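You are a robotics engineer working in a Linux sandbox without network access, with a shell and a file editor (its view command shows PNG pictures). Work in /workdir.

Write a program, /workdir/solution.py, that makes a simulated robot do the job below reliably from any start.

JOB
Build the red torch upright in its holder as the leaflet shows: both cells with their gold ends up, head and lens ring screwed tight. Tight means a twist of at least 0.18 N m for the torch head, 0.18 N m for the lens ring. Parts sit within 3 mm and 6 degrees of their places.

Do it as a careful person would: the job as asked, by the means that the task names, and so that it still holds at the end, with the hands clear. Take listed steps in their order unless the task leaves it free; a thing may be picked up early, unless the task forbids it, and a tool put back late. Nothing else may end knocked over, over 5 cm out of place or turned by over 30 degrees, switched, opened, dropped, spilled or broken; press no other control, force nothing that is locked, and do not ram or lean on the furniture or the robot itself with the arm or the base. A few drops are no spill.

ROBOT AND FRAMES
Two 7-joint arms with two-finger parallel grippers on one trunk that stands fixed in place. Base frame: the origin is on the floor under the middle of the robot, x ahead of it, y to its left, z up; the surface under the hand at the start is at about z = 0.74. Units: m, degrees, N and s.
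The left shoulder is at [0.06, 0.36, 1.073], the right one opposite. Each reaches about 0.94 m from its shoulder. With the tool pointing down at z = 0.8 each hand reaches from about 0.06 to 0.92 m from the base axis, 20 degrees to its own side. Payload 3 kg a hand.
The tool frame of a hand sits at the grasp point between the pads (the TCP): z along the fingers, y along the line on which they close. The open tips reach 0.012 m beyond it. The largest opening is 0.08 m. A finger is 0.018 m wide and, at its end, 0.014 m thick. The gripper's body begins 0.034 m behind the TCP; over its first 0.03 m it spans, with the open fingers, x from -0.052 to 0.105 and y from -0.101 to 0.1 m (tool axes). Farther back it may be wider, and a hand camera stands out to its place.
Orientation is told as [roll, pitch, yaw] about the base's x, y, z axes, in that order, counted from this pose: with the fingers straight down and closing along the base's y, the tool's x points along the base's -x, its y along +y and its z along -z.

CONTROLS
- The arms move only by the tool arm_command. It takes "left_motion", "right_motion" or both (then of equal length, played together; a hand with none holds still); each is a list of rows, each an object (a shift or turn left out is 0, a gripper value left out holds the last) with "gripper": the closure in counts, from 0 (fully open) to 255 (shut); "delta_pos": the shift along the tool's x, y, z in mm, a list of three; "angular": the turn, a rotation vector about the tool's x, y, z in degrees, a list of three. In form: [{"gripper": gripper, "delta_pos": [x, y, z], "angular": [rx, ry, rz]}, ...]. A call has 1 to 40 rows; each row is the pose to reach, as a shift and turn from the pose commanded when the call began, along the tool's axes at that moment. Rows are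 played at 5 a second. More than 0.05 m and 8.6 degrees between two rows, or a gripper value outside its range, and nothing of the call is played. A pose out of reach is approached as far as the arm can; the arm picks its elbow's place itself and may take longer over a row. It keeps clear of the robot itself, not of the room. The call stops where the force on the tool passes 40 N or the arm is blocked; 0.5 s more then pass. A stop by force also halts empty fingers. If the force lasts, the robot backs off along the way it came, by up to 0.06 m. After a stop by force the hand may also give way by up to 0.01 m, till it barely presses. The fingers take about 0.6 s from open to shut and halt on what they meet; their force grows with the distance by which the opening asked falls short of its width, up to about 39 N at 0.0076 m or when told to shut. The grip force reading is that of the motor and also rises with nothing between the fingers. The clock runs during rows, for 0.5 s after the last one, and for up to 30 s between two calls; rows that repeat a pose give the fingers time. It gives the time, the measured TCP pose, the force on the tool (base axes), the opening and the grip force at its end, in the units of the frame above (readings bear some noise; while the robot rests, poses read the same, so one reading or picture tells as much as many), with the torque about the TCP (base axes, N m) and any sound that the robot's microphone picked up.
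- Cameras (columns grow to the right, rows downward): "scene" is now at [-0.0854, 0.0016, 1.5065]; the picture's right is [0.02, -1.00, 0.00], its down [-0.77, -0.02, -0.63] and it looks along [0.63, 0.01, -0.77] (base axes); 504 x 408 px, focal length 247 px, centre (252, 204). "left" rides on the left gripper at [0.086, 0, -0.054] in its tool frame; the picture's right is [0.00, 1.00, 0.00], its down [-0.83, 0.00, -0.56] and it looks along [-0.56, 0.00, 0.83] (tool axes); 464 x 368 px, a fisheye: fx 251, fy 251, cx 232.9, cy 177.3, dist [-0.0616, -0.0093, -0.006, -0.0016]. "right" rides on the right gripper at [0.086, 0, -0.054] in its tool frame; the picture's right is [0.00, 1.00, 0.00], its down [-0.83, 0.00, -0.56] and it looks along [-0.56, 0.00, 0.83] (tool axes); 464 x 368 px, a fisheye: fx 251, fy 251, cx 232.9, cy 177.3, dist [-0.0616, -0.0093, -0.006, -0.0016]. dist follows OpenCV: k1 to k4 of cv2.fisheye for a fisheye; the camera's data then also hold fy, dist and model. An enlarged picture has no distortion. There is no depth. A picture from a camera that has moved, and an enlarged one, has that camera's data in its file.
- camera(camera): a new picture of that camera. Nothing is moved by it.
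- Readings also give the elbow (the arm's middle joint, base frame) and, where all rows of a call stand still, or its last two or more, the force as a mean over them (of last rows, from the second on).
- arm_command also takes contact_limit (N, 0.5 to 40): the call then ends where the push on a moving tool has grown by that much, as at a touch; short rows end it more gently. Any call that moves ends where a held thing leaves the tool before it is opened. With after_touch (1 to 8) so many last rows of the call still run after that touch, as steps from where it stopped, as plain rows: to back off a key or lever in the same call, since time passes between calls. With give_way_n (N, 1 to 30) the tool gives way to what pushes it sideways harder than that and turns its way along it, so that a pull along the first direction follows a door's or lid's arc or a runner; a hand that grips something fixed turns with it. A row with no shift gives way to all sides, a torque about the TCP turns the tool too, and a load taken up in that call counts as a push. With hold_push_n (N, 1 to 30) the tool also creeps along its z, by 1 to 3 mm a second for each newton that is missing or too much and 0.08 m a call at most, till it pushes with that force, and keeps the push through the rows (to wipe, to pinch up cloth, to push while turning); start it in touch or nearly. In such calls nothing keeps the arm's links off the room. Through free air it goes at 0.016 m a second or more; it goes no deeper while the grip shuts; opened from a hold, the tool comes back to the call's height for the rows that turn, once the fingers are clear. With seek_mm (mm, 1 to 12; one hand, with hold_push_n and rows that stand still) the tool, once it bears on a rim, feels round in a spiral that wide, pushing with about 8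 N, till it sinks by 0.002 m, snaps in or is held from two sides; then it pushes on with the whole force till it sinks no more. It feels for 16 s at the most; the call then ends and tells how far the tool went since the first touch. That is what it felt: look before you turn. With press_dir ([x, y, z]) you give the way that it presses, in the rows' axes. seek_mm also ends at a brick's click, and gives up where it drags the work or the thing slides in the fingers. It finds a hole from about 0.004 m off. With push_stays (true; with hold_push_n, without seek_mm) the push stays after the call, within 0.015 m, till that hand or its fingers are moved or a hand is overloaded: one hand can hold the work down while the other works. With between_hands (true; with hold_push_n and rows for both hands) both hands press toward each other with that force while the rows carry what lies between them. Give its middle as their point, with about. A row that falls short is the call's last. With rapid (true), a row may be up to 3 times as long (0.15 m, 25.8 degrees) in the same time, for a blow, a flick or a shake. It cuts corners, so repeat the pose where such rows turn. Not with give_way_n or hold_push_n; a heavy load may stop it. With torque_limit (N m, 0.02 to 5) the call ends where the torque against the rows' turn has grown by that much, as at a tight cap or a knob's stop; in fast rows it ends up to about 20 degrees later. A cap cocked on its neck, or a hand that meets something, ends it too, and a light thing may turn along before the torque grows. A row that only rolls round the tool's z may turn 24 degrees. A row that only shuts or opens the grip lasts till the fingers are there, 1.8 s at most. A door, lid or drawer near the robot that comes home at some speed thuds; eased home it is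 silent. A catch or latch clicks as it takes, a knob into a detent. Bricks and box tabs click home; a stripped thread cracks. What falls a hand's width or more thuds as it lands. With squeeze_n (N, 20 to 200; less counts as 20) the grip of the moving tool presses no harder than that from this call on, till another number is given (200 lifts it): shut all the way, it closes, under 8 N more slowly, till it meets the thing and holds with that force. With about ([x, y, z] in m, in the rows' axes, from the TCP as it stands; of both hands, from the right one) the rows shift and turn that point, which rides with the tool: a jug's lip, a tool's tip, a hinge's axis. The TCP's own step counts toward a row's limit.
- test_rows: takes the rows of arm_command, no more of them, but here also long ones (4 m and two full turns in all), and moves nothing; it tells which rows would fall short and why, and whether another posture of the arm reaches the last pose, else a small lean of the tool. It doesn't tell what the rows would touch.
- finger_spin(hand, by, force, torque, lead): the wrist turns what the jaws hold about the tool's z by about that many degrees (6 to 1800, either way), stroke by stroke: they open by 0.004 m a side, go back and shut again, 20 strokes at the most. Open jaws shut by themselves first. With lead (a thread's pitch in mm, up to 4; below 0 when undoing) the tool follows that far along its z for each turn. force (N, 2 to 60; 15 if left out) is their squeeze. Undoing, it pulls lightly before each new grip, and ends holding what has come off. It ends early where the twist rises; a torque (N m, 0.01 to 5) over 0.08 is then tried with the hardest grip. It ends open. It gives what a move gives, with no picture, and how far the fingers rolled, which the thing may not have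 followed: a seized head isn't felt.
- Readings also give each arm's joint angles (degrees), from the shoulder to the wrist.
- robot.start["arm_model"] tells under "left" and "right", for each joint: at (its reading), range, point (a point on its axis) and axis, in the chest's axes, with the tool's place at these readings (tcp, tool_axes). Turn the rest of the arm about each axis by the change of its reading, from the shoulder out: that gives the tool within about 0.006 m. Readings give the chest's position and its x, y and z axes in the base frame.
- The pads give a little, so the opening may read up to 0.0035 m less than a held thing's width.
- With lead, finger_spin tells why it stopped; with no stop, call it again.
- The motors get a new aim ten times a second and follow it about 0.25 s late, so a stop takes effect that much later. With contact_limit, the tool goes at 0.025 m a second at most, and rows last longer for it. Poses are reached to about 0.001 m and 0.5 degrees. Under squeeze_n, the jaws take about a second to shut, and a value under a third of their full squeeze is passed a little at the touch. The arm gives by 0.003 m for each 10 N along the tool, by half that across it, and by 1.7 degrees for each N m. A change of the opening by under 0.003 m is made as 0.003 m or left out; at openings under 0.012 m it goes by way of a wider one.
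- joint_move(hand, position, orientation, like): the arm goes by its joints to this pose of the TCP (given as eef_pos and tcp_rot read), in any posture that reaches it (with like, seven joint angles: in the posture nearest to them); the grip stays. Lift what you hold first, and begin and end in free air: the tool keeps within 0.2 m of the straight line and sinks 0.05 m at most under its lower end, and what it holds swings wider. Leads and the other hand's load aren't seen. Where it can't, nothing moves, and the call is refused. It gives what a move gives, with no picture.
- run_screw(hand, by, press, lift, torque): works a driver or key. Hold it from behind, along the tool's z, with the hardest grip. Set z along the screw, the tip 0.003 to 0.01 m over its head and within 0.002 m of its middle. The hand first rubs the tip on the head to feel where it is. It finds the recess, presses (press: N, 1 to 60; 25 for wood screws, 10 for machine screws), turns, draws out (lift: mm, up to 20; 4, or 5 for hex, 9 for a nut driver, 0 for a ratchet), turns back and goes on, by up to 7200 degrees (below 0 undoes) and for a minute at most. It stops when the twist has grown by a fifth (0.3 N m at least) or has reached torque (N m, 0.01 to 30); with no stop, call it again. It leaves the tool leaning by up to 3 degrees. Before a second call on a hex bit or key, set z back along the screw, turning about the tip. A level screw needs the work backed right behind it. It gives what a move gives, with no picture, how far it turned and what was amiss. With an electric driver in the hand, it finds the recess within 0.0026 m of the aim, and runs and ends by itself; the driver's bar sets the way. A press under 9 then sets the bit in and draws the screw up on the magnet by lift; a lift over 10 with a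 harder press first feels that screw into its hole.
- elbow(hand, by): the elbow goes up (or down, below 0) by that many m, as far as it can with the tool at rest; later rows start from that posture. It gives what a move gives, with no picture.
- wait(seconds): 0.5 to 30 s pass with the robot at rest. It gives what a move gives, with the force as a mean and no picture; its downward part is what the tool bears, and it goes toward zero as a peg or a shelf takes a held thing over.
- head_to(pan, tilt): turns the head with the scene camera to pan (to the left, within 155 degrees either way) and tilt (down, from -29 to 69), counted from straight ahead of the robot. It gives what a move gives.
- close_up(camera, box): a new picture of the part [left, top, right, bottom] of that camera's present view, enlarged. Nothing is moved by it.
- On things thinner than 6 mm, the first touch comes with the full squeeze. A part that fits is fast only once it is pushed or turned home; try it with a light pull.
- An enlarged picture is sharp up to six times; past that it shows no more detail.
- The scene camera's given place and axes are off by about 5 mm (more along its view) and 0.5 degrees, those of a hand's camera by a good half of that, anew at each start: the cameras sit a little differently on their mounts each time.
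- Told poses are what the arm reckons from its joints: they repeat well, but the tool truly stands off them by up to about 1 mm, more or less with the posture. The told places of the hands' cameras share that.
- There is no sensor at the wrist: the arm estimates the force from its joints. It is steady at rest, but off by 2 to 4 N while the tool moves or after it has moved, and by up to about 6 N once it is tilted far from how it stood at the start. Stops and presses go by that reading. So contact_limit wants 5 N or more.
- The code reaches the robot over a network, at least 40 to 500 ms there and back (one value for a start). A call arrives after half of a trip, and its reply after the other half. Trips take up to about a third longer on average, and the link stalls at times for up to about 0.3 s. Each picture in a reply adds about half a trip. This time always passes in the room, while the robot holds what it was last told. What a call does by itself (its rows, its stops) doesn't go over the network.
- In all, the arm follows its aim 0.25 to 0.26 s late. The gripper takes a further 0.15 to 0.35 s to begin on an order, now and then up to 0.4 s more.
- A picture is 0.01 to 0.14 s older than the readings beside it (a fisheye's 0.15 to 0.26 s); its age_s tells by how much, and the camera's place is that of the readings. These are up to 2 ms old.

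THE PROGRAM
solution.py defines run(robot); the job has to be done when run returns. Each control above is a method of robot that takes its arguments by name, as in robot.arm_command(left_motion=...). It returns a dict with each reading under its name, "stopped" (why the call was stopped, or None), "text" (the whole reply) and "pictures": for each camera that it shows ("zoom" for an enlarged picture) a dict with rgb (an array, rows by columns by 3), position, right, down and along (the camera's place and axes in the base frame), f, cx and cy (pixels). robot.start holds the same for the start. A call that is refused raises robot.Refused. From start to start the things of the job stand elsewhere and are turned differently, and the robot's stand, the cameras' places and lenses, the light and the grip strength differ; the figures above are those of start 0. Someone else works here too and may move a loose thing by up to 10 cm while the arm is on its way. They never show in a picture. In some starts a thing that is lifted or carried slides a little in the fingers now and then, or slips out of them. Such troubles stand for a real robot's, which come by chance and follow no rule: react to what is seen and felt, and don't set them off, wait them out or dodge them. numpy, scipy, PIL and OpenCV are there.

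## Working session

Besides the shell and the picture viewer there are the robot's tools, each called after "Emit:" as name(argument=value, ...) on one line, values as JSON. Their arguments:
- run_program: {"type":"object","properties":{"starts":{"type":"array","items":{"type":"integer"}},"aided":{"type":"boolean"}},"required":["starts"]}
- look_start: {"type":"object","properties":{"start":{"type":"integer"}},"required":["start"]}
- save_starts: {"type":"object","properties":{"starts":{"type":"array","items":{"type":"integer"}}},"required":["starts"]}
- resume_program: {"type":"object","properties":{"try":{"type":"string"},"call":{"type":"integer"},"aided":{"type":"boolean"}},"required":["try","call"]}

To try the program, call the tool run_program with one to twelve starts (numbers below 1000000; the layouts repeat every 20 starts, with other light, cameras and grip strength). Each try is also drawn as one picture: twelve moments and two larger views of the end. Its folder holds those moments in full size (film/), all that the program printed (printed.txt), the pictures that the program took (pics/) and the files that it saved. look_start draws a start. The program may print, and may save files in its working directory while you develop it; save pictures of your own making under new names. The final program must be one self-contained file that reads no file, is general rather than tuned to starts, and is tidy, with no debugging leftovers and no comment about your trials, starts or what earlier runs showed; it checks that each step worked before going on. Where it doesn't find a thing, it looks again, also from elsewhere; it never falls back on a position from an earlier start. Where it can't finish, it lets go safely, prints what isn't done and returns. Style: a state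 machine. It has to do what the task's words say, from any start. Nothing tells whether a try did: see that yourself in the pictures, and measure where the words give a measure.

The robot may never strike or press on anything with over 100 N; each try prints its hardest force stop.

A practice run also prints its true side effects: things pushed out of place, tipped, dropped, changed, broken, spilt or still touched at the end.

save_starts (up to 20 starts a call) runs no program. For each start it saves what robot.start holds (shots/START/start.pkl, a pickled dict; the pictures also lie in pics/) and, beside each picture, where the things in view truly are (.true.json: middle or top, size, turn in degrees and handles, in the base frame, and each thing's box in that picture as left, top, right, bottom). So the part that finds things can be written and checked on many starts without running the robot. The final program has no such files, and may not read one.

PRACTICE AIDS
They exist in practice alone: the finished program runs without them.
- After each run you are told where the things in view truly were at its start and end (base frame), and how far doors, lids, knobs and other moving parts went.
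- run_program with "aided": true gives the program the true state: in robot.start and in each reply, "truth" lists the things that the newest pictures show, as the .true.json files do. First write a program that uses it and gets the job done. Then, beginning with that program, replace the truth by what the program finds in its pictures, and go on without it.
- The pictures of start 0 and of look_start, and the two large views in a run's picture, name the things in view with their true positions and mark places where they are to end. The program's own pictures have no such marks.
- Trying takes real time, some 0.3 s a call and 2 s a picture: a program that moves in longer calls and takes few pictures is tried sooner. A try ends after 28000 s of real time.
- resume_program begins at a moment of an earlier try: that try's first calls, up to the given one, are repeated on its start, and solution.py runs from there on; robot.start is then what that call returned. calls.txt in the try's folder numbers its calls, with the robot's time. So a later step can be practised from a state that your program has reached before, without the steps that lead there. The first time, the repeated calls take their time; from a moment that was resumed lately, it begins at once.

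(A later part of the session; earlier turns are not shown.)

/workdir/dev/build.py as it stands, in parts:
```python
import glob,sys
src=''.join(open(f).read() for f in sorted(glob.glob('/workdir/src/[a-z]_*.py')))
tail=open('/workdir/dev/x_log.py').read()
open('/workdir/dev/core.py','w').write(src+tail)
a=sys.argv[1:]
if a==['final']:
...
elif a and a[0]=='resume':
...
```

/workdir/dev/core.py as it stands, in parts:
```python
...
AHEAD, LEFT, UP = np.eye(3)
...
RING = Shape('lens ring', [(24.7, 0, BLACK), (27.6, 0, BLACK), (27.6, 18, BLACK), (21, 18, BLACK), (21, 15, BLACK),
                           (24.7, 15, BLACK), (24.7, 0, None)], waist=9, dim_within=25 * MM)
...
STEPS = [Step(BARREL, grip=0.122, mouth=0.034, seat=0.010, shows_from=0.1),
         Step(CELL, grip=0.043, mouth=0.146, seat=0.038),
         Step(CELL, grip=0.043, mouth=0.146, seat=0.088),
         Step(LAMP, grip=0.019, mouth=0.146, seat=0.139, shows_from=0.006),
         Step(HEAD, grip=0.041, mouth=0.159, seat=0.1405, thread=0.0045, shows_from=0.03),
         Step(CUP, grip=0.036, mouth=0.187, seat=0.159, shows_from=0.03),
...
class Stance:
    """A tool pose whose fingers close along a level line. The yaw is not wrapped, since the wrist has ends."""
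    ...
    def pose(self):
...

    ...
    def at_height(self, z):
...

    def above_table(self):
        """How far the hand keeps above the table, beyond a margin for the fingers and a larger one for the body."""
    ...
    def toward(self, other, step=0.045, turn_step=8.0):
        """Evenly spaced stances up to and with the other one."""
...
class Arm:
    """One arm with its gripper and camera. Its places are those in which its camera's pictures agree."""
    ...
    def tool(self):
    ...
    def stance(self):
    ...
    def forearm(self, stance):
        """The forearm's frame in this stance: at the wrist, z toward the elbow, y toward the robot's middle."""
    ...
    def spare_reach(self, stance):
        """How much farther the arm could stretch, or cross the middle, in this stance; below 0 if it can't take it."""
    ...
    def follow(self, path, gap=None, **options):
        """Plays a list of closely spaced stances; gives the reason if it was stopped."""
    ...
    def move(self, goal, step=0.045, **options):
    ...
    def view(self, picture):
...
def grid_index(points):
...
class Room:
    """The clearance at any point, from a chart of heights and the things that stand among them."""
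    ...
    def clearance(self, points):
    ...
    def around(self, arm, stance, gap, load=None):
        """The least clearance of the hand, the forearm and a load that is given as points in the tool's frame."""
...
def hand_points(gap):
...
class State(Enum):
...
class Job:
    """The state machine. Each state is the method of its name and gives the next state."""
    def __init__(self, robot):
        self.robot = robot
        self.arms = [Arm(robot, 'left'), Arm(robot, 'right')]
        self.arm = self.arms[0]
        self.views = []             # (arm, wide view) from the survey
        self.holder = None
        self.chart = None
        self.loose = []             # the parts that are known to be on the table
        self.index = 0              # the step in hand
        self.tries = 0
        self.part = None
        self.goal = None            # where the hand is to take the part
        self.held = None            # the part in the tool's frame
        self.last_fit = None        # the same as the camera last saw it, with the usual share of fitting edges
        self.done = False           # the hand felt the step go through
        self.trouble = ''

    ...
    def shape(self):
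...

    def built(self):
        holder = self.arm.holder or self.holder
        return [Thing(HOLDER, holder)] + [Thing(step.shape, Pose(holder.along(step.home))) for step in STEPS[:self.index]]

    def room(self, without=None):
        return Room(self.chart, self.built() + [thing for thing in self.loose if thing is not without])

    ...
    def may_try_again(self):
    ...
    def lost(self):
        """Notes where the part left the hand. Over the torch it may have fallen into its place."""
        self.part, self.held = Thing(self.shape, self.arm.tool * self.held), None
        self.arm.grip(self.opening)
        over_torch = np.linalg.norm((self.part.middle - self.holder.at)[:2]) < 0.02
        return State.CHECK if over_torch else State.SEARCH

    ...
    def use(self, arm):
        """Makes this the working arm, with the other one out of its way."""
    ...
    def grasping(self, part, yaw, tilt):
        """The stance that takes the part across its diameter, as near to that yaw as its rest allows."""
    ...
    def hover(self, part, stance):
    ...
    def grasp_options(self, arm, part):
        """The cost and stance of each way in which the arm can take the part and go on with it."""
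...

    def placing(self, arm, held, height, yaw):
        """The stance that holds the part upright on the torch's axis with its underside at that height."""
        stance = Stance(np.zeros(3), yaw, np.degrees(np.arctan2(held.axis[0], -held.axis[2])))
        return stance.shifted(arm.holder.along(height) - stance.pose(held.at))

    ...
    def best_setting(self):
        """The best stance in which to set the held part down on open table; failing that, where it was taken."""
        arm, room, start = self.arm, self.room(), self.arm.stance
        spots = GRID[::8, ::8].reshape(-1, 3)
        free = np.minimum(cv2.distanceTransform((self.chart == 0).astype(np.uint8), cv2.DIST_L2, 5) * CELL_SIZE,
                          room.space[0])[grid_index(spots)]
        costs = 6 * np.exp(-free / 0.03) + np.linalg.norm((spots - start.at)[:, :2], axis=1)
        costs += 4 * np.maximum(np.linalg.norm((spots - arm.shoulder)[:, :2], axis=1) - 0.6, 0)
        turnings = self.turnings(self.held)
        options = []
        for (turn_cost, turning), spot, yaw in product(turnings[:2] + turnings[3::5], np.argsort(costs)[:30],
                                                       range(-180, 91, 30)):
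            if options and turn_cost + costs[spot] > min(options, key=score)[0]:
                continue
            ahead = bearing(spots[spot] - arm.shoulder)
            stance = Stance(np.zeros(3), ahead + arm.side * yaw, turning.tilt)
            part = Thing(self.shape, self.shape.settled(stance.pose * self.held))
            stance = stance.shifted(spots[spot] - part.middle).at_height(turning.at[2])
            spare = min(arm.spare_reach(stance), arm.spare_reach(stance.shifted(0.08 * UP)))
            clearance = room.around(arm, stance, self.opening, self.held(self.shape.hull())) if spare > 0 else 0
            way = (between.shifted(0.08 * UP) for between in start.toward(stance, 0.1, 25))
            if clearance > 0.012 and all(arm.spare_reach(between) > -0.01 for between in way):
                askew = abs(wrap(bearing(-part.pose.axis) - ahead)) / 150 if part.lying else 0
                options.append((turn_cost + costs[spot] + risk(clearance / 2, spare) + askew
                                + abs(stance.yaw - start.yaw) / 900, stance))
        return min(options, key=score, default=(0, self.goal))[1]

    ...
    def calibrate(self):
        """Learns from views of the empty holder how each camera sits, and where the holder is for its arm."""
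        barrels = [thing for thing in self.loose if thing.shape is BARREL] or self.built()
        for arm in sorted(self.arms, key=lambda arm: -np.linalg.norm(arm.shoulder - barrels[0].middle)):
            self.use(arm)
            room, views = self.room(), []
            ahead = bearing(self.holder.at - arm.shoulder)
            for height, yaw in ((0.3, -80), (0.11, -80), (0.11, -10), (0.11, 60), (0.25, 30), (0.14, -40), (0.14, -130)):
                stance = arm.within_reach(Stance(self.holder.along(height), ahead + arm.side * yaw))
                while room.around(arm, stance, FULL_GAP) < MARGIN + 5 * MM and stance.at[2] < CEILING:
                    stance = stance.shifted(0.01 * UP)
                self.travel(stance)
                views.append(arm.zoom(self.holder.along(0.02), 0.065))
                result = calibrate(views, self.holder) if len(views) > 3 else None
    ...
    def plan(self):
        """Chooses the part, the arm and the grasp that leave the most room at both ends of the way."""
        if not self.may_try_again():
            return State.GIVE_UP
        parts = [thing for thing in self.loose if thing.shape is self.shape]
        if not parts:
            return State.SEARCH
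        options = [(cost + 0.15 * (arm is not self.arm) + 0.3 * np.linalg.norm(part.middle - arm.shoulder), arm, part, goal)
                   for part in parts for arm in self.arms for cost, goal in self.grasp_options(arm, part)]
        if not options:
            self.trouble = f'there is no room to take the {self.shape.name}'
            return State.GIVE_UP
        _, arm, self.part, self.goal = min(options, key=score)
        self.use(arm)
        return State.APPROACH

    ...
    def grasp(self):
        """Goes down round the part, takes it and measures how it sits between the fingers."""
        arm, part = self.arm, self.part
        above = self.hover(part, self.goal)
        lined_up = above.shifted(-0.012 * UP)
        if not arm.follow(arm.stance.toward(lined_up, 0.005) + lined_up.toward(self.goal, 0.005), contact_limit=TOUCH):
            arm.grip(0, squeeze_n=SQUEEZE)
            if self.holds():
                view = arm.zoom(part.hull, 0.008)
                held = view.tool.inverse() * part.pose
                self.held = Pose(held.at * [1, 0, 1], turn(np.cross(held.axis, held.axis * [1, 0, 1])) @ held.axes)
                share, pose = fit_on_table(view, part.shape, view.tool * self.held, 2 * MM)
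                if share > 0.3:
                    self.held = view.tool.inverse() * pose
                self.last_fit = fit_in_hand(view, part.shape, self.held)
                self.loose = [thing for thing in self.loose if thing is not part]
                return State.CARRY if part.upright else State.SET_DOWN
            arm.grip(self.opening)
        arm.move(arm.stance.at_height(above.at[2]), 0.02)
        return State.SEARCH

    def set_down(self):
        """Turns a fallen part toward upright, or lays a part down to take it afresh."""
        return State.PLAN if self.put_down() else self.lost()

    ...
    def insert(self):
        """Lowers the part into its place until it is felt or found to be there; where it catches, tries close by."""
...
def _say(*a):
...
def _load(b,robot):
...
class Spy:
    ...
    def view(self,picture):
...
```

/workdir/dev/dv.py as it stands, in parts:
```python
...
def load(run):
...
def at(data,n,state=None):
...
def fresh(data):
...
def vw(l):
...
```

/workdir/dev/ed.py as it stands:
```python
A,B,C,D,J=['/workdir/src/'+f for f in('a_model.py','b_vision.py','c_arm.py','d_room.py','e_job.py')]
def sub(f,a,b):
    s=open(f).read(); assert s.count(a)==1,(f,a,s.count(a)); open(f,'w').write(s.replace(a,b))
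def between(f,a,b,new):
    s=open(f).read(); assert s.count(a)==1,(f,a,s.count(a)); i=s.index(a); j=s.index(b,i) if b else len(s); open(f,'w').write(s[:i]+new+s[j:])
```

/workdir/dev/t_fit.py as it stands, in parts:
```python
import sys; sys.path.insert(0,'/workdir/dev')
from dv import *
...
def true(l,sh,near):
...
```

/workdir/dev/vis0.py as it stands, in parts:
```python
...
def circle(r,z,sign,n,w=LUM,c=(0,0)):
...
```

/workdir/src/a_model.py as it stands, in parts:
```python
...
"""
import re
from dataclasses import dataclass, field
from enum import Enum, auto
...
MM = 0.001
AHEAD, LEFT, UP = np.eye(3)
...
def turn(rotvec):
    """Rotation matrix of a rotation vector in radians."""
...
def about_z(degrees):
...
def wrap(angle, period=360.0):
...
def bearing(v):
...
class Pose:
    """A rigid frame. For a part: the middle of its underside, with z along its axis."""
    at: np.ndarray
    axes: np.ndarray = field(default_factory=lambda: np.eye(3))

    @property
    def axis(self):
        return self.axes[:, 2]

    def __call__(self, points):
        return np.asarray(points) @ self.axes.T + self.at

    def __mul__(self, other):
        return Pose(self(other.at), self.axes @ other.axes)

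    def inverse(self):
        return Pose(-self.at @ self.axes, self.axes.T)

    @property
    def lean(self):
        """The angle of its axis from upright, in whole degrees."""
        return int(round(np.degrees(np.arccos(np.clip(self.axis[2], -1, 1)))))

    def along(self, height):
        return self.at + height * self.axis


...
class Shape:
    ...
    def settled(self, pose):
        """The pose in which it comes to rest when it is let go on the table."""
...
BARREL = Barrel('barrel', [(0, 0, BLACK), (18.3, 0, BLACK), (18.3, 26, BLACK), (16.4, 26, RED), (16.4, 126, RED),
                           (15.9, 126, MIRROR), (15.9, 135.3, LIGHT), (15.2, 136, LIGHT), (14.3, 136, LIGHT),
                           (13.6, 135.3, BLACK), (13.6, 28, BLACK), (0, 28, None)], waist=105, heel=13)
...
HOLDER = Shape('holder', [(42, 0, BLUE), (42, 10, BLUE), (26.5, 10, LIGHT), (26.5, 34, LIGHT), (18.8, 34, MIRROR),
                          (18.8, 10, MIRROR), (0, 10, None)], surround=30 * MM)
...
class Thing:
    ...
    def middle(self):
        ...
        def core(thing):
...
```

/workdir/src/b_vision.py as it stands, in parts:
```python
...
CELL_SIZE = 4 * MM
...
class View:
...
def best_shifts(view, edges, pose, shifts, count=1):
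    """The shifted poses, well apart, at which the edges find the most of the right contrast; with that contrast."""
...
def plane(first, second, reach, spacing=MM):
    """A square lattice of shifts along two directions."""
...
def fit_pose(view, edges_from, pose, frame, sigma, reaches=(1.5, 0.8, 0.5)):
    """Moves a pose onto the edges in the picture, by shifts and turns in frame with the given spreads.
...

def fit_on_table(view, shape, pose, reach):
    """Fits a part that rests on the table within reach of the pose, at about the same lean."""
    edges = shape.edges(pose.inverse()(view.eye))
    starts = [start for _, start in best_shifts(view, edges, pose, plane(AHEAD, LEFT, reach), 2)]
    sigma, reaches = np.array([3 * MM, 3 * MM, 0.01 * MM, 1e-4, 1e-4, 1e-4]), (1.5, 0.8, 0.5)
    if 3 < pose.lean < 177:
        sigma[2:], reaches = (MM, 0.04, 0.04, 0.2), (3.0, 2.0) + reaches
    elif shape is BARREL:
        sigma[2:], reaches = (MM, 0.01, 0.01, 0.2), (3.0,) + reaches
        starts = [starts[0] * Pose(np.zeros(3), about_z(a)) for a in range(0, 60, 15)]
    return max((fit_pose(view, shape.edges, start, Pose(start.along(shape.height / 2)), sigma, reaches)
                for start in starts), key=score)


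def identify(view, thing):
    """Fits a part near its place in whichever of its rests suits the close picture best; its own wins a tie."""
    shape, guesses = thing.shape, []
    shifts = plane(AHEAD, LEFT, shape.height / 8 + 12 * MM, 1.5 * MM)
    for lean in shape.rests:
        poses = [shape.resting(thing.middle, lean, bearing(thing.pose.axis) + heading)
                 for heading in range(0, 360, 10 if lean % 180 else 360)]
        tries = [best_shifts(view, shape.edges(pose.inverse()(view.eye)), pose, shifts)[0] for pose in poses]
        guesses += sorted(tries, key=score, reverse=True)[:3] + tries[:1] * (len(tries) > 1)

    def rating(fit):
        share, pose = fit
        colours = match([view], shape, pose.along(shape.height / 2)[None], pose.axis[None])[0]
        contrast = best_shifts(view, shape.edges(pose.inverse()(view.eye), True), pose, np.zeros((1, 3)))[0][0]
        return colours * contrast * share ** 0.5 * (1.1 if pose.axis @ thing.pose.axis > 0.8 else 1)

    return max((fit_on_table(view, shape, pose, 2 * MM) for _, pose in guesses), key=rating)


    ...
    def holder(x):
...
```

```bash
cd /workdir && cat > /tmp/e1.py <<'EOF'
import sys; sys.path.insert(0,'/workdir/dev')
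from ed import *
between(B,'def fit_on_table(view','def identify(', '''def fit_resting(view, shape, pose):
    """Fits a part that rests on the table close to the pose, at about the same lean."""
    sigma, reaches = np.array([3 * MM, 3 * MM, 0.01 * MM, 1e-4, 1e-4, 1e-4]), (1.5, 0.8, 0.5)
    if 3 < pose.lean < 177:
        sigma[2:], reaches = (MM, 0.04, 0.04, 0.2), (3.0, 2.0) + reaches
    elif shape is BARREL:
        sigma[2:], reaches = (MM, 0.01, 0.01, 0.2), (3.0,) + reaches
    return fit_pose(view, shape.edges, pose, Pose(pose.along(shape.height / 2)), sigma, reaches)


def fit_on_table(view, shape, pose, reach):
    """Fits a part that rests on the table within reach of the pose; a standing barrel may be turned any way."""
    edges = shape.edges(pose.inverse()(view.eye))
    starts = [start for _, start in best_shifts(view, edges, pose, plane(AHEAD, LEFT, reach), 2)]
    if shape is BARREL and not 3 < pose.lean < 177:
        starts = [starts[0] * Pose(np.zeros(3), about_z(a)) for a in range(0, 60, 15)]
    return max((fit_resting(view, shape, start) for start in starts), key=score)


''')
sub(J,"share, pose = fit_on_table(view, part.shape, view.tool * self.held, 2 * MM)","share, pose = fit_resting(view, part.shape, view.tool * self.held)")
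EOF
python3 /tmp/e1.py && python3 dev/build.py && cat > dev/t_hex2.py <<'EOF'
import sys; sys.path.insert(0,'/workdir/dev')
from dv import *
from t_fit import true
S=pickle.load(open('dev/hex.pkl','rb')); R={}; last=None
for l in S:
    if l['state']=='INSERT': continue
    v=vw(l); p=Pose(*l['part']); t=true(l,BARREL,p.at)
    if l['state']=='APPROACH': s,q=fit_on_table(v,BARREL,p,.02); last=q
    else:
        held=v.tool.inverse()*last
        held=Pose(held.at * [1, 0, 1], turn(np.cross(held.axis, held.axis * [1, 0, 1])) @ held.axes)
        s,q=fit_resting(v,BARREL,v.tool*held)
    R.setdefault(l['state'],[]).append([wrap(bearing(q.axes[:,0])-t['yaw']-30,60),s,np.degrees(np.arccos(q.axis[2])),(q.at[2]-.74)*1e3])
for k in R: print(k,'\n',np.array(R[k]).T.round(1))
EOF
python3 dev/t_hex2.py
```

```text
APPROACH 
 [[-0.2 -0.   1.1  0.2  0.6  0.3  0.3 -0.8  0.1  0.5  0.8 -0.5 -0.3  0.2  0.4  0.2 -1.   0.2 -0.7  0.2  0.9 -0.3  0.4 -0.9]
 [ 0.8  0.7  0.7  0.7  0.7  0.7  0.8  0.8  0.7  0.7  0.7  0.7  0.7  0.6  0.7  0.7  0.7  0.8  0.8  0.7  0.7  0.8  0.7  0.8]
 [ 0.3  0.6  0.1  0.4  1.1  0.1  0.2  0.   0.1  0.1  0.3  0.3  0.1  0.1  0.1  0.1  0.1  0.3  0.1  0.2  0.3  0.2  0.2  0.2]
 [-0.3 -1.4 -0.2 -1.1 -1.3 -0.5 -0.5 -0.1 -1.2 -0.4 -0.7 -0.6 -1.  -0.9 -0.4 -0.5 -0.6 -0.6 -0.1 -0.8 -0.5 -0.7 -0.3 -0.7]]
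GRASP 
 [[-0.1  1.1  0.3 -0.  -0.6 -0.3  0.  -0.  -1.  -0.2  0.2  0.1  0.2 -0.7  0.  -0.5 -0.3  0.7 -0.7  0.5 -0.1]
 [ 0.8  0.8  0.7  0.8  0.8  0.7  0.7  0.7  0.8  0.7  0.7  0.8  0.7  0.8  0.8  0.7  0.7  0.7  0.7  0.7  0.8]
 [ 0.9  0.1  0.2  0.4  0.2  0.1  0.3  0.2  0.3  0.1  0.1  0.1  0.   0.2  0.4  0.2  0.2  0.2  0.2  0.5  0.2]
 [ 0.4 -0.1 -0.4 -0.7 -0.1 -0.5 -0.4 -0.6  0.2 -0.8 -0.9 -0.9 -0.5 -0.3 -0.6 -0.1 -0.3 -0.3 -0.5  0.2 -0.6]]
```

```bash
cd /workdir && ls runs | tr '\n' ' ' | cut -c1-1500; cat > dev/t_plan.py <<'EOF'
"""Planner on true layouts with logged charts"""
import sys; sys.path.insert(0,'/workdir/dev')
from dv import *
for run in sys.argv[1:]:
    d=load(run); n=next(s[0] for s in d['snap'] if s[1]=='PLAN')
    k=next(s for s in d['snap'] if s[1]=='PLAN'); old=core._load(k[2],None)
    j=fresh(d); j.chart=old['chart']; j.holder=old['holder']; j.loose=old['loose']
    for a,b in zip(j.arms,old['arms']): a.holder=b.holder; a.mount=b.mount
    print('==',run,j.holder.at)
    for i,st in enumerate(STEPS):
        j.index=i; t=time.time()
        o=[(c+0.3*np.linalg.norm(p.middle-a.shoulder),a,p,g) for p in j.loose if p.shape is st.shape for a in j.arms for c,g in j.grasp_options(a,p)]
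        if not o: print(st.shape.name,'NONE'); continue
        c,a,p,g=min(o,key=score)
        print(f'{st.shape.name[:4]} {a.hand[0]} c{c:.2f} y{g.yaw:.0f} t{g.tilt:.0f} cl{j.room(p).around(a,g,j.opening)*1e3:.0f} sp{a.spare_reach(g)*1e3:.0f} {time.time()-t:.1f}s',end=' | ')
        j.loose=[x for x in j.loose if x is not p]
    print()
EOF
python3 dev/t_plan.py 018_start0 018_start3 018_start5
```

```text
002_start8 003_start8 004_start0 005_start8 006_start8 007_start8 008_start8 009_start9 011_start17 012_start11 012_start14 012_start2 012_start7 013_start0 014_start0 015_start0 016_start0 017_start0 017_start1 017_start3 017_start4 017_start6 017_start8 018_start1 018_start10 018_start11 018_start12 018_start13 018_start2 018_start4 018_start5 018_start6 018_start7 018_start8 018_start9 019_start1 019_start10 019_start11 019_start13 019_start2 019_start4 019_start6 019_start9 Traceback (most recent call last):
  File "/workdir/dev/t_plan.py", line 5, in <module>
    d=load(run); n=next(s[0] for s in d['snap'] if s[1]=='PLAN')
  File "/workdir/dev/dv.py", line 25, in load
    return pickle.load(open(glob.glob(f'/workdir/runs/{run}*/log.pkl')[0],'rb'))
                            ~~~~~~~~~~~~~~~~~~~~~~~~~~~~~~~~~~~~~~~~~~^^^
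IndexError: list index out of range
```

```bash
cd /workdir && sed -i 's#runs/{run}\*/log.pkl#runs/{run}/log.pkl#' dev/dv.py && python3 dev/t_plan.py 018_start12 018_start13 018_start5 018_start2 017_start0 2>&1 | cut -c1-420; df -h /workdir | tail -1
```

```text
== 018_start12 [0.6295 0.0293 0.74  ]
barr r c0.22 y25 t0 cl106 sp128 0.7s | cell l c0.21 y-30 t0 cl94 sp168 1.4s | cell l c0.22 y-33 t0 cl29 sp211 0.8s | lamp l c0.21 y-35 t0 cl54 sp180 0.6s | head r c0.21 y51 t0 cl35 sp247 0.8s | mirr r c0.19 y40 t0 cl39 sp274 0.7s | lens ring NONE

== 018_start13 [ 0.7306 -0.0197  0.74  ]
barr l c0.66 y-32 t-10 cl84 sp25 0.6s | cell r c0.32 y24 t0 cl63 sp117 1.2s | cell l c0.52 y-33 t-10 cl40 sp181 0.6s | lamp l c0.52 y-27 t-10 cl84 sp133 0.6s | head r c1.81 y-12 t-20 cl16 sp6 0.5s | mirr l c0.56 y-33 t-10 cl31 sp133 0.8s | lens r c0.33 y26 t0 cl48 sp154 0.6s | 
== 018_start5 [ 0.5808 -0.022   0.74  ]
barr l c0.21 y-20 t0 cl66 sp188 0.7s | cell l c0.18 y-38 t0 cl52 sp204 1.3s | cell r c0.30 y27 t0 cl28 sp47 0.7s | lamp l c0.44 y-34 t10 cl126 sp292 0.7s | head r c0.47 y-74 t0 cl20 sp100 0.6s | mirr r c1.61 y102 t-10 cl6 sp307 0.5s | lens r c0.71 y29 t10 cl65 sp264 0.5s | 
== 018_start2 [0.5288 0.0295 0.74  ]
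barr l c0.16 y-12 t0 cl230 sp416 0.6s | cell r c0.17 y41 t0 cl49 sp216 1.4s | cell l c0.20 y-38 t0 cl41 sp224 0.7s | lamp r c0.19 y41 t0 cl40 sp138 0.7s | head r c0.21 y43 t0 cl33 sp222 0.8s | mirr r c0.95 y96 t20 cl14 sp367 0.5s | lens r c0.80 y131 t0 cl11 sp176 0.6s | 
== 017_start0 [0.63   0.0303 0.74  ]
barr l c0.21 y-9 t0 cl108 sp204 0.6s | cell l c0.17 y-26 t0 cl119 sp315 1.4s | cell r c0.19 y33 t0 cl43 sp246 0.8s | lamp l c0.23 y-52 t0 cl32 sp230 0.7s | head r c0.25 y37 t0 cl24 sp241 0.6s | mirr l c0.21 y-25 t0 cl34 sp201 0.7s | lens r c0.21 y37 t0 cl38 sp204 0.6s | 
/dev/vda        252G  4.0G   78G   5% /
```

```bash
cd /workdir && cat > dev/t_12.py <<'EOF'
import sys; sys.path.insert(0,'/workdir/dev')
from dv import *
d=load('018_start12'); k=next(s for s in d['snap'] if s[1]=='PLAN'); old=core._load(k[2],None)
j=fresh(d); j.chart=old['chart']; j.holder=old['holder']; j.loose=old['loose']
for a,b in zip(j.arms,old['arms']): a.holder=b.holder; a.mount=b.mount
for t in j.loose: print(t.shape.name,t.middle.round(3))
j.index=6; p=[t for t in j.loose if t.shape is RING][0]; j.loose=[p]
room=j.room(p)
for a in j.arms:
    ahead=bearing(p.middle-a.shoulder); print(a.hand,ahead)
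    for tilt in range(-60,41,10):
        row=[]
        for yaw in range(-180,91,15):
            s=j.grasping(p,ahead+a.side*yaw,tilt); sp=min(a.spare_reach(s),a.spare_reach(j.hover(p,s)))
            row.append('  --- ' if sp<-.5 else f'{sp*1e3:3.0f}/{room.around(a,s,j.opening)*1e3:2.0f}'.rjust(6))
        print(f'{tilt:4d}',' '.join(row))
h=np.clip(j.chart,0,.3)/.3*255; im=cv2.cvtColor(h.astype(np.uint8),cv2.COLOR_GRAY2BGR); im[j.chart<0]=(80,0,0)
for t in j.built()+j.loose:
    i,k=grid_index(t.middle); cv2.circle(im,(int(k),int(i)),int(t.shape.radius/CELL_SIZE),(0,0,255),1)
cv2.imwrite('view/a.png',cv2.resize(im[::-1,::-1],None,fx=2,fy=2,interpolation=0))
EOF
python3 dev/t_12.py; ls runs/018_start12 | head
```

```text
mirror cup [ 0.528 -0.188  0.758]
lens ring [0.728 0.048 0.749]
head [ 0.508 -0.092  0.766]
lamp insert [0.632 0.208 0.75 ]
barrel [ 0.652 -0.08   0.808]
cell [0.58  0.14  0.765]
cell [0.668 0.364 0.765]
left -25.025343629054973
 -60 -188/ 0 -182/ 0 -163/ 0 -133/ 0 -95/ 0 -52/ 0 -10/ 0  28/ 0  59/ 0   ---    ---    ---    ---    ---    ---    ---    ---    ---    --- 
 -50 -152/ 0 -147/ 0 -130/ 0 -105/ 0 -72/ 0 -34/ 0   2/ 0  35/ 0  61/ 0   ---    ---    ---    ---    ---    ---    ---    ---    ---    --- 
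 -40 -114/ 0 -110/ 0 -96/ 0 -75/ 0 -48/ 0 -17/ 0  12/ 0  40/ 0  63/ 0  78/ 0   ---    ---    ---    ---    ---    ---    ---    ---    --- 
 -30 -75/ 0 -72/ 0 -61/ 0 -45/ 0 -24/ 0  -2/ 0  22/ 0  44/ 0  62/ 0  77/ 0  90/ 0   ---    ---    ---   90/ 0  77/ 0   ---    ---    --- 
 -20 -36/ 0 -34/ 0 -27/ 0 -16/ 0  -3/ 0  13/ 0  29/ 0  45/ 0  59/ 0  71/ 0  81/ 0  88/ 0   ---   88/ 0  81/ 0  71/ 0  59/ 0  45/ 0   --- 
 -10   1/ 0   3/ 0   6/ 0  11/ 0  18/ 0  26/ 0  35/ 0  43/ 0  51/ 0  57/ 0  62/ 0  66/ 0  67/ 0  66/ 0  62/ 0  57/ 0  51/ 0  43/ 0   --- 
   0  36/ 0  36/ 0  36/ 0  36/ 0  36/ 0  36/ 0  36/ 0  36/ 0  36/ 0  36/ 0  36/ 0  36/ 0  36/ 0  36/ 0  36/ 0  36/ 0  36/ 0  36/ 0  36/ 0
  10  67/ 0  66/ 0  62/ 0  57/ 0  51/ 0  43/ 0  35/ 0  26/ 0  18/ 0  11/ 0   6/ 0   3/ 0   1/ 0   3/ 0   6/ 0  11/ 0  18/ 0  26/ 0  35/ 0
  20   ---   88/ 0  81/ 0  71/ 0  59/ 0  45/ 0  29/ 0  13/ 0  -3/ 0 -16/ 0 -27/ 0 -34/ 0 -36/ 0 -34/ 0 -27/ 0 -16/ 0  -3/ 0  13/ 0  29/ 0
  30   ---    ---   90/ 0  77/ 0  62/ 0  44/ 0  22/ 0  -2/ 0 -24/ 0 -45/ 0 -61/ 0 -72/ 0 -75/ 0 -72/ 0 -61/ 0 -45/ 0 -24/ 0  -2/ 0  22/ 0
  40   ---    ---    ---   78/ 0  63/ 0  40/ 0  12/ 0 -17/ 0 -48/ 0 -75/ 0 -96/ 0 -110/ 0 -114/ 0 -110/ 0 -96/ 0 -75/ 0 -48/ 0 -17/ 0  12/ 0
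right 31.418116797717232
 -60 -233/ 0 -227/ 0 -207/ 0 -177/ 0 -139/ 0 -95/ 0 -50/ 0 -10/ 0  22/ 0   ---    ---    ---    ---    ---    ---    ---    ---    ---    --- 
 -50 -197/ 0 -192/ 0 -175/ 0 -149/ 0 -116/ 0 -78/ 0 -38/ 0  -4/ 0  24/ 0  42/ 0   ---    ---    ---    ---    ---    ---    ---    ---    --- 
 -40 -160/ 0 -155/ 0 -141/ 0 -120/ 0 -92/ 0 -61/ 0 -28/ 0   0/ 0  24/ 0  41/ 0  52/ 0   ---    ---    ---    ---    ---    ---    ---    --- 
 -30 -121/ 0 -117/ 0 -107/ 0 -90/ 0 -69/ 0 -45/ 0 -20/ 0   3/ 0  22/ 0  37/ 0  49/ 0   ---    ---    ---   49/ 0  37/ 0  22/ 0   ---    --- 
 -20 -81/ 0 -79/ 0 -72/ 0 -61/ 0 -47/ 0 -31/ 0 -14/ 0   2/ 0  17/ 0  29/ 0  38/ 0  45/ 0  47/ 0  45/ 0  38/ 0  29/ 0  17/ 0   2/ 0   --- 
 -10 -44/ 0 -43/ 0 -39/ 0 -34/ 0 -27/ 0 -19/ 0 -10/ 0  -2/ 0   6/ 0  13/ 0  18/ 0  21/ 0  22/ 0  21/ 0  18/ 0  13/ 0   6/ 0  -2/ 0 -10/ 0
   0  -9/ 0  -9/ 0  -9/ 0  -9/ 0  -9/ 0  -9/ 0  -9/ 0  -9/ 0  -9/ 0  -9/ 0  -9/ 0  -9/ 0  -9/ 0  -9/ 0  -9/ 0  -9/ 0  -9/ 0  -9/ 0  -9/ 0
  10  22/ 0  21/ 0  18/ 0  13/ 0   6/ 0  -2/ 0 -10/ 0 -19/ 0 -27/ 0 -34/ 0 -39/ 0 -43/ 0 -44/ 0 -43/ 0 -39/ 0 -34/ 0 -27/ 0 -19/ 0 -10/ 0
  20  47/ 0  45/ 0  38/ 0  29/ 0  17/ 0   2/ 0 -14/ 0 -31/ 0 -47/ 0 -61/ 0 -72/ 0 -79/ 0 -81/ 0 -79/ 0 -72/ 0 -61/ 0 -47/ 0 -31/ 0 -14/ 0
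  30   ---    ---   49/ 0  37/ 0  22/ 0   3/ 0 -20/ 0 -45/ 0 -69/ 0 -90/ 0 -107/ 0 -117/ 0 -121/ 0 -117/ 0 -107/ 0 -90/ 0 -69/ 0 -45/ 0 -20/ 0
  40   ---    ---   52/ 0  41/ 0  24/ 0   0/ 0 -28/ 0 -61/ 0 -92/ 0 -120/ 0 -141/ 0 -155/ 0 -160/ 0 -155/ 0 -141/ 0 -120/ 0 -92/ 0 -61/ 0 -28/ 0
calls.txt
dbg.txt
film
film.png
log.pkl
pics
printed.txt
solution.py
```

View /workdir/view/a.png

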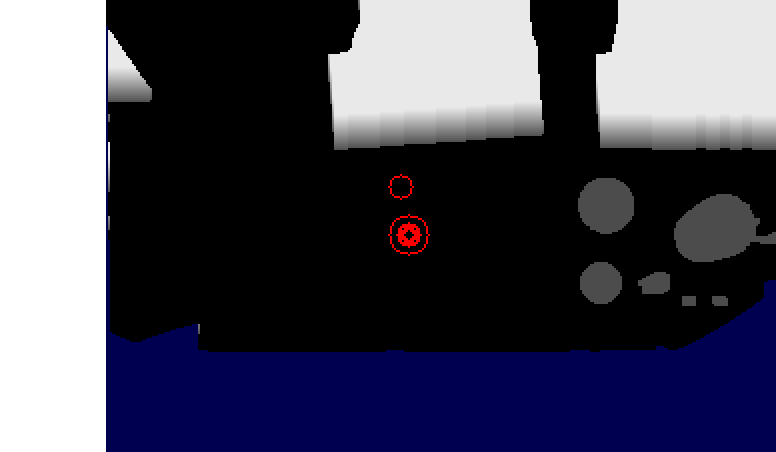

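```bash
cd /workdir && grep -A12 "lens ring" runs/018_start12/dbg.txt | tail -14 | cut -c1-330; cat >> dev/t_12.py <<'EOF'
a=j.arms[0]; ahead=bearing(p.middle-a.shoulder)
r1=Room(j.chart,[]); r2=Room(j.chart*0,j.built())
print('hand/leaflet hand/torch fore/leaflet fore/torch')
for tilt in (-20,-10,0,10,20):
    row=[]
    for yaw in range(-180,91,30):
        s=j.grasping(p,ahead+a.side*yaw,tilt); H=s.pose(hand_points(round(j.opening,3))); F=a.forearm(s)(FOREARM_BODY)
        row.append(f'{s.yaw:4.0f}:'+'/'.join(f'{min(r.clearance(x),.099)*1e3:2.0f}' for x in(H,F) for r in (r1,r2))+('!' if s.above_table()<0 else ' '))
    print(f'{tilt:4d}',' '.join(row))
EOF
python3 dev/t_12.py | tail -6
```

```text
129 275s PLAN->APPROACH lens ring left at [0.728 0.048 0.756] yaw -15 tilt 10 clear 0 spare 2
133 281s APPROACH->GRASP  share 0.71 moved 3.2
   [134 285s arm_command] the left forearm leant on something, up to 20 N p[0.7322, 0.0482, 0.7628] F[-2.0, 0.2, 0.8]
   [135 286s arm_command] the left forearm leant on something, up to 22 N p[0.7325, 0.0486, 0.7637] F[-1.2, 0.8, 0.5]
   [136 287s wait] the left forearm leant on something, up to 21 N p[0.7325, 0.0486, 0.7637] F[-1.2, 0.8, 0.5]
137 287s GRASP->CARRY gap 0.0543 held [-2.1 -0.1 22.9] ax [9.2 0. ] share 0.95
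   [138 291s arm_command] the left forearm leant on something, up to 21 N p[0.6322, 0.0296, 0.9783] F[0.5, 0.1, -0.4]
   [141 295s arm_command] stopped in row 8 (left hand): TOUCH p[0.6322, 0.0297, 0.9471] F[-0.9, -0.5, 1.2]
141 295s INSERT->SCREW  slide [ 0.8  0.  -0.5] [-1.3 -0.  -0.2] 0.85 z 183.9
   [146 371s finger_spin] fingers rolled: 1072.0 | strokes: 8 | stopped: the twist at the wrist rose to the torque asked for p[0.63, 0.0302, 0.9372] F[0.2, -1.2, 0.5]
149 374s CHECK->FINISH  share 0.79 off [-0.1 -0.2 -1.3] tilt [0.2 0. ]
151 380s FINISH->END 
hand/leaflet hand/torch fore/leaflet fore/torch
 -20 -205: 0/22/86/14! -175: 0/34/82/18! -145: 0/14/98/12! -115: 0/ 6/99/ 4!  -85: 0/ 0/99/ 0!  -55: 0/ 0/99/ 0!  -25:26/ 0/99/ 0!    5:46/ 0/99/ 2!   35:24/ 0/99/ 0!   65: 0/ 0/99/ 0!
 -10 -205: 0/22/99/ 0  -175: 0/26/99/ 0  -145: 0/18/99/ 0  -115: 0/ 6/99/ 0   -85: 0/ 0/99/ 0   -55: 0/ 0/99/ 0   -25:22/ 0/99/ 0     5:38/ 0/99/ 0    35:16/ 0/99/ 0    65: 0/ 0/99/ 0 
   0 -205: 0/10/99/ 0  -175: 0/18/99/ 0  -145: 0/18/99/ 0  -115: 0/ 0/99/ 0   -85: 0/ 0/99/ 0   -55: 0/ 0/99/ 0   -25: 6/10/99/ 0     5:30/ 0/99/ 0    35: 2/ 0/99/ 0    65: 0/ 0/99/ 0 
  10 -205: 0/ 0/99/ 0  -175: 0/ 0/99/ 0  -145: 0/ 0/99/ 0  -115: 0/ 0/99/ 0   -85: 0/ 0/99/ 0   -55: 0/ 0/99/ 0   -25: 0/12/99/ 0     5:16/ 0/99/ 0    35: 0/ 0/99/ 0    65: 0/ 6/99/ 0 
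  20 -205: 0/ 0/99/ 0! -175: 0/ 0/99/ 2! -145: 0/ 0/99/ 0! -115: 0/ 0/99/ 0!  -85: 0/ 0/99/ 0!  -55: 0/ 6/99/ 2!  -25: 0/12/86/14!    5: 2/ 0/82/18!   35: 0/ 0/98/12!   65: 0/ 6/99/ 4!/workdir/dev/t_12.py:22: RuntimeWarning: invalid value encountered in multiply
  r1=Room(j.chart,[]); r2=Room(j.chart*0,j.built())
```

```bash
cd /workdir && cat > /tmp/e2.py <<'EOF'
import sys; sys.path.insert(0,'/workdir/dev')
from ed import *
sub(A,"import re\nfrom dataclasses","from copy import copy\nfrom dataclasses")
sub(J,"""        self.index = 0              # the step in hand
""","""        self.index = 0              # how many steps are done
        self.step = STEPS[0]        # the step whose part is in hand: the next one, unless a part is moved early
""")
sub(J,"""    @property
    def step(self):
        return STEPS[self.index]

""","""    @property
    def early(self):
        return self.step is not STEPS[self.index]

""")
between(J,"    def built(self):","    def room(self",'''    def built(self, count=None):
        holder = self.arm.holder or self.holder
        steps = STEPS[:count or self.index]
        return [Thing(HOLDER, holder)] + [Thing(step.shape, Pose(holder.along(step.home))) for step in steps]

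''')
sub(J,"return State.CHECK if over_torch else State.SEARCH","return State.CHECK if over_torch and not self.early else State.SEARCH")
sub(J,"    def placing(self, arm, held, height, yaw):",'''    def best_grasp(self, parts):
        """The cost, arm, part and stance of the best way to take one of the parts."""
        options = [(cost + 0.15 * (arm is not self.arm) + 0.3 * np.linalg.norm(part.middle - arm.shoulder),
                    arm, part, stance)
                   for part in parts for arm in self.arms for cost, stance in self.grasp_options(arm, part)]
        return min(options, key=score, default=(np.inf, None, None, None))

    def hemmed_in(self):
        """A part of a later step that can be taken now, but hardly once the torch has grown; with that step."""
        last_step = {step.shape: index for index, step in enumerate(STEPS)}
        for part in self.loose:
            if part.shape is not self.shape and np.linalg.norm(part.middle - self.holder.at) < 0.2:
                now, later = copy(self), copy(self)
                later.index = last_step[part.shape]
                later.loose = [thing for thing in self.loose if last_step[thing.shape] >= later.index]
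                now.step = later.step = STEPS[later.index]
                cost = later.best_grasp([part])[0]
                if cost > 1.3 and now.best_grasp([part])[0] < min(cost - 0.6, 2):
                    return [part], now.step
        return None

    def placing(self, arm, held, height, yaw):''')
between(J,"        if not self.may_try_again():\n            return State.GIVE_UP\n        parts =","        self.use(arm)\n        return State.APPROACH",'''        self.step = STEPS[self.index]
        if not self.may_try_again():
            return State.GIVE_UP
        parts = [thing for thing in self.loose if thing.shape is self.shape]
        if not parts:
            return State.SEARCH
        parts, self.step = self.tries < 5 and self.hemmed_in() or (parts, self.step)
        _, arm, self.part, self.goal = self.best_grasp(parts)
        if arm is None:
            self.trouble = f'there is no room to take the {self.shape.name}'
            return State.GIVE_UP
''')
sub(J,"return State.CARRY if part.upright else State.SET_DOWN","return State.CARRY if part.upright and not self.early else State.SET_DOWN")
sub(J,'"""Turns a fallen part toward upright, or lays a part down to take it afresh."""','"""Turns a fallen part toward upright, moves a hemmed-in one into the open, or lets go to take it afresh."""')
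sub(J,"arm, room, start = self.arm, self.room(), self.arm.stance","arm, room, start = self.arm, Room(self.chart, self.built(len(STEPS)) + self.loose), self.arm.stance")
EOF
python3 /tmp/e2.py && grep -n "re\.\|import" src/*.py | grep -v "here\.\|there\." | head; python3 dev/build.py && cat > dev/t_plan.py <<'EOF'
"""Planner on logged layouts and charts"""
import sys; sys.path.insert(0,'/workdir/dev')
from dv import *
def job_of(run):
    d=load(run); k=next(s for s in d['snap'] if s[1]=='PLAN'); old=core._load(k[2],None)
    j=fresh(d); j.chart=old['chart']; j.holder=old['holder']; j.loose=old['loose']
    for a,b in zip(j.arms,old['arms']): a.holder=b.holder; a.mount=b.mount
    return j
if __name__=='__main__':
  for run in sys.argv[1:]:
    j=job_of(run); print('==',run,j.holder.at); t0=time.time()
    for i,st in enumerate(STEPS):
        j.index=i
        for _ in range(3):
            j.step=st; h=j.hemmed_in()
            if not h: break
            j.step=h[1]; c,a,p,g=j.best_grasp(h[0]); j.arm=a
            j.loose=[x for x in j.loose if x is not p]; j.held=g.pose.inverse()*p.pose; j.goal=g
            Arm.stance=property(lambda s:g); s=j.best_setting()
            q=Thing(p.shape,p.shape.settled(s.pose*j.held)); j.loose.append(q); j.held=None
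            print(f'[EARLY {p.shape.name} {a.hand[0]} c{c:.2f} {p.middle[:2].round(2)}->{q.middle[:2].round(2)}]',end=' ')
        c,a,p,g=j.best_grasp([p for p in j.loose if p.shape is st.shape])
        if a is None: print(st.shape.name,'NONE'); continue
        j.arm=a
        if c>.7: print(f'{st.shape.name[:4]} {a.hand[0]} c{c:.2f} y{g.yaw:.0f} t{g.tilt:.0f} cl{j.room(p).around(a,g,j.opening)*1e3:.0f} sp{a.spare_reach(g)*1e3:.0f}',end=' | ')
        j.loose=[x for x in j.loose if x is not p]
    print(f'{time.time()-t0:.0f}s')
EOF
python3 dev/t_plan.py 018_start{1,2,4,5,6,8,9,10,11,12,13} 017_start{0,3} 2>&1 | cut -c1-420
```

```text
src/a_model.py:5:from copy import copy
src/a_model.py:6:from dataclasses import dataclass, field
src/a_model.py:7:from enum import Enum, auto
src/a_model.py:8:from functools import lru_cache
src/a_model.py:9:from itertools import islice, product
src/a_model.py:11:import cv2
src/a_model.py:12:import numpy as np
src/a_model.py:13:from scipy.spatial.transform import Rotation
src/b_vision.py:46:        self.focal = np.array([picture['f'], picture.get('fy') or picture['f']])
src/b_vision.py:48:        self.lens = picture['dist'] if picture.get('model') == 'fisheye' else None
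== 018_start1 [ 0.6292 -0.0208  0.74  ]
head r c0.88 y59 t10 cl38 sp336 | mirr l c1.29 y-87 t-20 cl12 sp95 | 15s
== 018_start2 [0.5288 0.0295 0.74  ]
mirr r c0.95 y96 t20 cl14 sp367 | lens r c0.80 y131 t0 cl11 sp176 | 15s
== 018_start4 [ 0.5797 -0.0687  0.74  ]
10s
== 018_start5 [ 0.5808 -0.022   0.74  ]
mirr r c1.61 y102 t-10 cl6 sp307 | lens r c0.71 y29 t10 cl67 sp264 | 9s
== 018_start6 [0.7316 0.0297 0.74  ]
lamp r c1.42 y-19 t-10 cl19 sp6 | lens r c0.99 y43 t0 cl26 sp155 | 10s
== 018_start8 [ 0.6799 -0.0695  0.74  ]
mirr r c1.26 y119 t-30 cl14 sp49 | 13s
== 018_start9 [ 0.5791 -0.0684  0.74  ]
lamp l c0.70 y2 t-10 cl18 sp95 | 14s
== 018_start10 [ 0.6291 -0.0685  0.74  ]
lens r c0.77 y61 t10 cl28 sp278 | 14s
== 018_start11 [ 0.6789 -0.0707  0.74  ]
mirr l c1.43 y-87 t-20 cl12 sp14 | lens r c0.72 y-77 t0 cl15 sp201 | 12s
== 018_start12 [0.6295 0.0293 0.74  ]
[EARLY lens ring l c0.36 [0.73 0.05]->[0.55 0.32]] 12s
== 018_start13 [ 0.7306 -0.0197  0.74  ]
head r c1.96 y-12 t-20 cl16 sp6 | mirr l c0.71 y-33 t-10 cl31 sp133 | 16s
== 017_start0 [0.63   0.0303 0.74  ]
16s
== 017_start3 [ 0.6308 -0.0196  0.74  ]
lens r c0.77 y65 t10 cl27 sp306 | 11s
```

```bash
cd /workdir && python3 dev/build.py x_log
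```

```text
(no output)
```

Emit:
run_program(starts=[12,7], aided=true)

```text
start 12: the program ran to its end; ended at 410 s after 168 calls; force stops 0; side effects: none; picture: runs/020_start12/film.png
truly, at the start (base frame, m): torch barrel middle [0.651, -0.083, 0.808], turned 51.0 degrees; round cell middle [0.579, 0.138, 0.765], turned -149.0 degrees; round cell middle [0.668, 0.365, 0.765], turned 14.0 degrees; lamp insert middle [0.633, 0.206, 0.75], turned 63.0 degrees; mirror cup middle [0.527, -0.187, 0.758], turned 34.0 degrees; torch head middle [0.507, -0.091, 0.765], turned -86.0 degrees; lens ring middle [0.729, 0.05, 0.749], turned 41.0 degrees; lantern globe middle [0.54, -0.325, 0.782], turned -90.0 degrees; diffuser middle [0.53, -0.43, 0.775], turned -90.0 degrees; lantern hood middle [0.69, -0.36, 0.763], turned -90.0 degrees; thumb nut middle [0.5, -0.52, 0.748], turned -90.0 degrees; lantern base middle [0.63, -0.55, 0.815], turned -90.0 degrees; thumb nut middle [0.5, -0.58, 0.748], turned -90.0 degrees
truly, at the end (base frame, m): torch barrel middle [0.63, 0.03, 0.818], turned 30.0 degrees; lamp insert middle [0.631, 0.029, 0.889], turned 68.0 degrees; mirror cup middle [0.631, 0.029, 0.917], turned 24.0 degrees; torch head middle [0.63, 0.03, 0.901], turned -103.0 degrees; lens ring middle [0.63, 0.03, 0.929], turned 25.0 degrees; lantern globe middle [0.54, -0.325, 0.782], turned -90.0 degrees; diffuser middle [0.53, -0.43, 0.775], turned -90.0 degrees; lantern hood middle [0.69, -0.36, 0.763], turned -90.0 degrees; lantern base middle [0.63, -0.55, 0.815], turned -90.0 degrees; thumb nut middle [0.5, -0.52, 0.748], turned -90.0 degrees; thumb nut middle [0.5, -0.58, 0.748], turned -90.0 degrees; leaflet middle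 [0.899, -0.55, 0.873], turned -90.0 degrees
The torch is built.

start 7: the program ran to its end; ended at 405 s after 153 calls; force stops 0; side effects: none; picture: runs/020_start7/film.png
truly, at the start (base frame, m): torch barrel middle [0.68, 0.045, 0.808], turned 169.0 degrees; round cell middle [0.775, 0.057, 0.765], turned 178.0 degrees; round cell middle [0.745, 0.25, 0.765], turned 21.0 degrees; lamp insert middle [0.614, 0.111, 0.75], turned -24.0 degrees; mirror cup middle [0.513, -0.247, 0.758], turned 48.0 degrees; torch head middle [0.677, -0.195, 0.765], turned -134.0 degrees; lens ring middle [0.592, -0.127, 0.749], turned 72.0 degrees; lantern globe middle [0.59, -0.425, 0.782], turned -90.0 degrees; diffuser middle [0.58, -0.53, 0.775], turned -90.0 degrees; lantern hood middle [0.74, -0.46, 0.763], turned -90.0 degrees
truly, at the end (base frame, m): torch barrel middle [0.68, -0.07, 0.818], turned 149.0 degrees; lamp insert middle [0.68, -0.07, 0.889], turned -25.0 degrees; mirror cup middle [0.68, -0.07, 0.917], turned 44.0 degrees; torch head middle [0.68, -0.07, 0.901], turned -151.0 degrees; lens ring middle [0.68, -0.07, 0.929], turned 74.0 degrees; lantern globe middle [0.59, -0.425, 0.782], turned -90.0 degrees; diffuser middle [0.58, -0.53, 0.775], turned -90.0 degrees; lantern hood middle [0.74, -0.46, 0.763], turned -90.0 degrees; thumb nut middle [0.55, -0.62, 0.748], turned -90.0 degrees; lantern base middle [0.68, -0.65, 0.815], turned -90.0 degrees
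The torch is built.
```

```bash
cd /workdir; python3 dev/ev.py 020 | cut -c1-220; grep -E "SURVEY|CALIB" runs/020_start*/dbg.txt | cut -c1-330; grep -B1 -A8 "SET_DOWN" runs/020_start12/dbg.txt | head -14 | cut -c1-200
```

```text
== 020_start7
   69 112s PLAN->APPROACH cell left at [0.7781 0.0562 0.783 ] yaw -13 tilt -10 clear 18 spare 30
== 020_start12
   lens ring 47 74s GRASP->SET_DOWN gap 0.0547 held [-0.6 -0.2 16.1] ax [0.1 0. ] share 0.91
   lens ring 51 83s SET_DOWN->PLAN  to [0.551 0.324 0.756] yaw -4 tilt 0 lean 0
runs/020_start12/dbg.txt:12 4s SURVEY->CALIBRATE  <holder 0.97> mirr 0.20 mirr 0.52 lens 0.73 head 0.77 cell 0.83 lamp 0.91 barr 0.78 cell 0.87
runs/020_start12/dbg.txt:38 56s CALIBRATE->PLAN l [-2.7  0.2  3.2] [0.6309 0.0305 0.74  ] r [-1.1  1.5  6.7] [0.6294 0.0292 0.74  ] missing [] res 0.25 views 4 res 0.23 views 4
runs/020_start7/dbg.txt:11 4s SURVEY->CALIBRATE  <holder 0.98> mirr 0.64 lamp 0.84 barr 0.78 lens 0.86 cell 0.78 cell 0.73 head 0.61
runs/020_start7/dbg.txt:37 60s CALIBRATE->PLAN l [-1.4  2.7 -2.7] [ 0.6798 -0.0689  0.74  ] r [-1.1 -3.   2.2] [ 0.6815 -0.071   0.74  ] missing [] res 0.14 views 4 res 0.20 views 4
43 68s APPROACH->GRASP  share 0.78 moved 0.6 lean 0
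47 74s GRASP->SET_DOWN gap 0.0547 held [-0.6 -0.2 16.1] ax [0.1 0. ] share 0.91
   [49 81s arm_command] stopped in row 5 (left hand): TOUCH p[0.5515, 0.3235, 0.7563] F[-0.6, 0.2, 0.5]
51 83s SET_DOWN->PLAN  to [0.551 0.324 0.756] yaw -4 tilt 0 lean 0
51 83s PLAN->APPROACH barrel left at [ 0.6504 -0.0831  0.862 ] yaw -37 tilt 0 clear 110 spare 45
55 92s APPROACH->GRASP  share 0.68 moved 2.0 lean 0
59 101s GRASP->CARRY gap 0.0327 held [ -0.1  -0.6 122. ] ax [0.2 0.1] share 0.69
   [63 109s arm_command] stopped in row 13 (left hand): TOUCH p[0.6319, 0.0283, 0.8724] F[-0.2, -0.2, 0.2]
64 110s INSERT->CHECK  slide [-0.4  0.3 -0.9] [ 0.6 -0.1  0. ] 0.71 z 10.8
67 112s CHECK->PLAN  share 0.77 off [-0.1 -0.7 -0.7] tilt [-0.1  0.3]
67 112s PLAN->APPROACH cell left at [0.6696 0.365  0.783 ] yaw -30 tilt 0 clear 76 spare 167
71 119s APPROACH->GRASP  share 0.92 moved 1.3 lean 0
```

```bash
cd /workdir && cat > dev/x_drop.py <<'EOF'

_carry=Job.carry; _D={}
def _dropping(self):
    if 'rng' not in _D:
        _D['rng']=rng=np.random.default_rng(int(self.robot.start['pictures']['left']['rgb'].sum()))
        _D['which']=set(rng.choice(7,3,replace=False).tolist()); _say('DROPS',_D['which'])
    rng=_D['rng']
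    if self.index not in _D['which']: return _carry(self)
    _D['which'].discard(self.index); arm=self.arm; s=arm.stance
    h=rng.uniform(.02,.04); t=rng.uniform(25,45)*(-1 if arm.spare_reach(Stance(s.at,s.yaw,-40))>0 else 1)
    if self.shape is RING: h,t=.05,t*1.3
    goal=Stance(s.at+h*UP,s.yaw,t)
    if self.room().around(arm,goal,self.opening)<3*MM: goal=Stance(s.at+.07*UP,s.yaw,0)
    arm.follow(s.toward(goal.at_height(goal.at[2]),0.01))
    _say(f'DROP {self.shape.name} h {h:.3f} tilt {goal.tilt:.0f}')
    r=self.lost(); arm.move(Stance(arm.stance.at+.06*UP,s.yaw,0))
    return r
Job.carry=_dropping
_search=Job.search
def _searching(self):
    r=_search(self)
    _say('   truth',[(t['name'][-6:],np.round(t['centre'],3).tolist(),round(t.get('tilt') or 0)) for t in CTX['truth'] or [] if self.shape.name in t['name']])
    return r
Job.search=_searching
EOF
python3 dev/build.py x_drop
```

```text
(no output)
```

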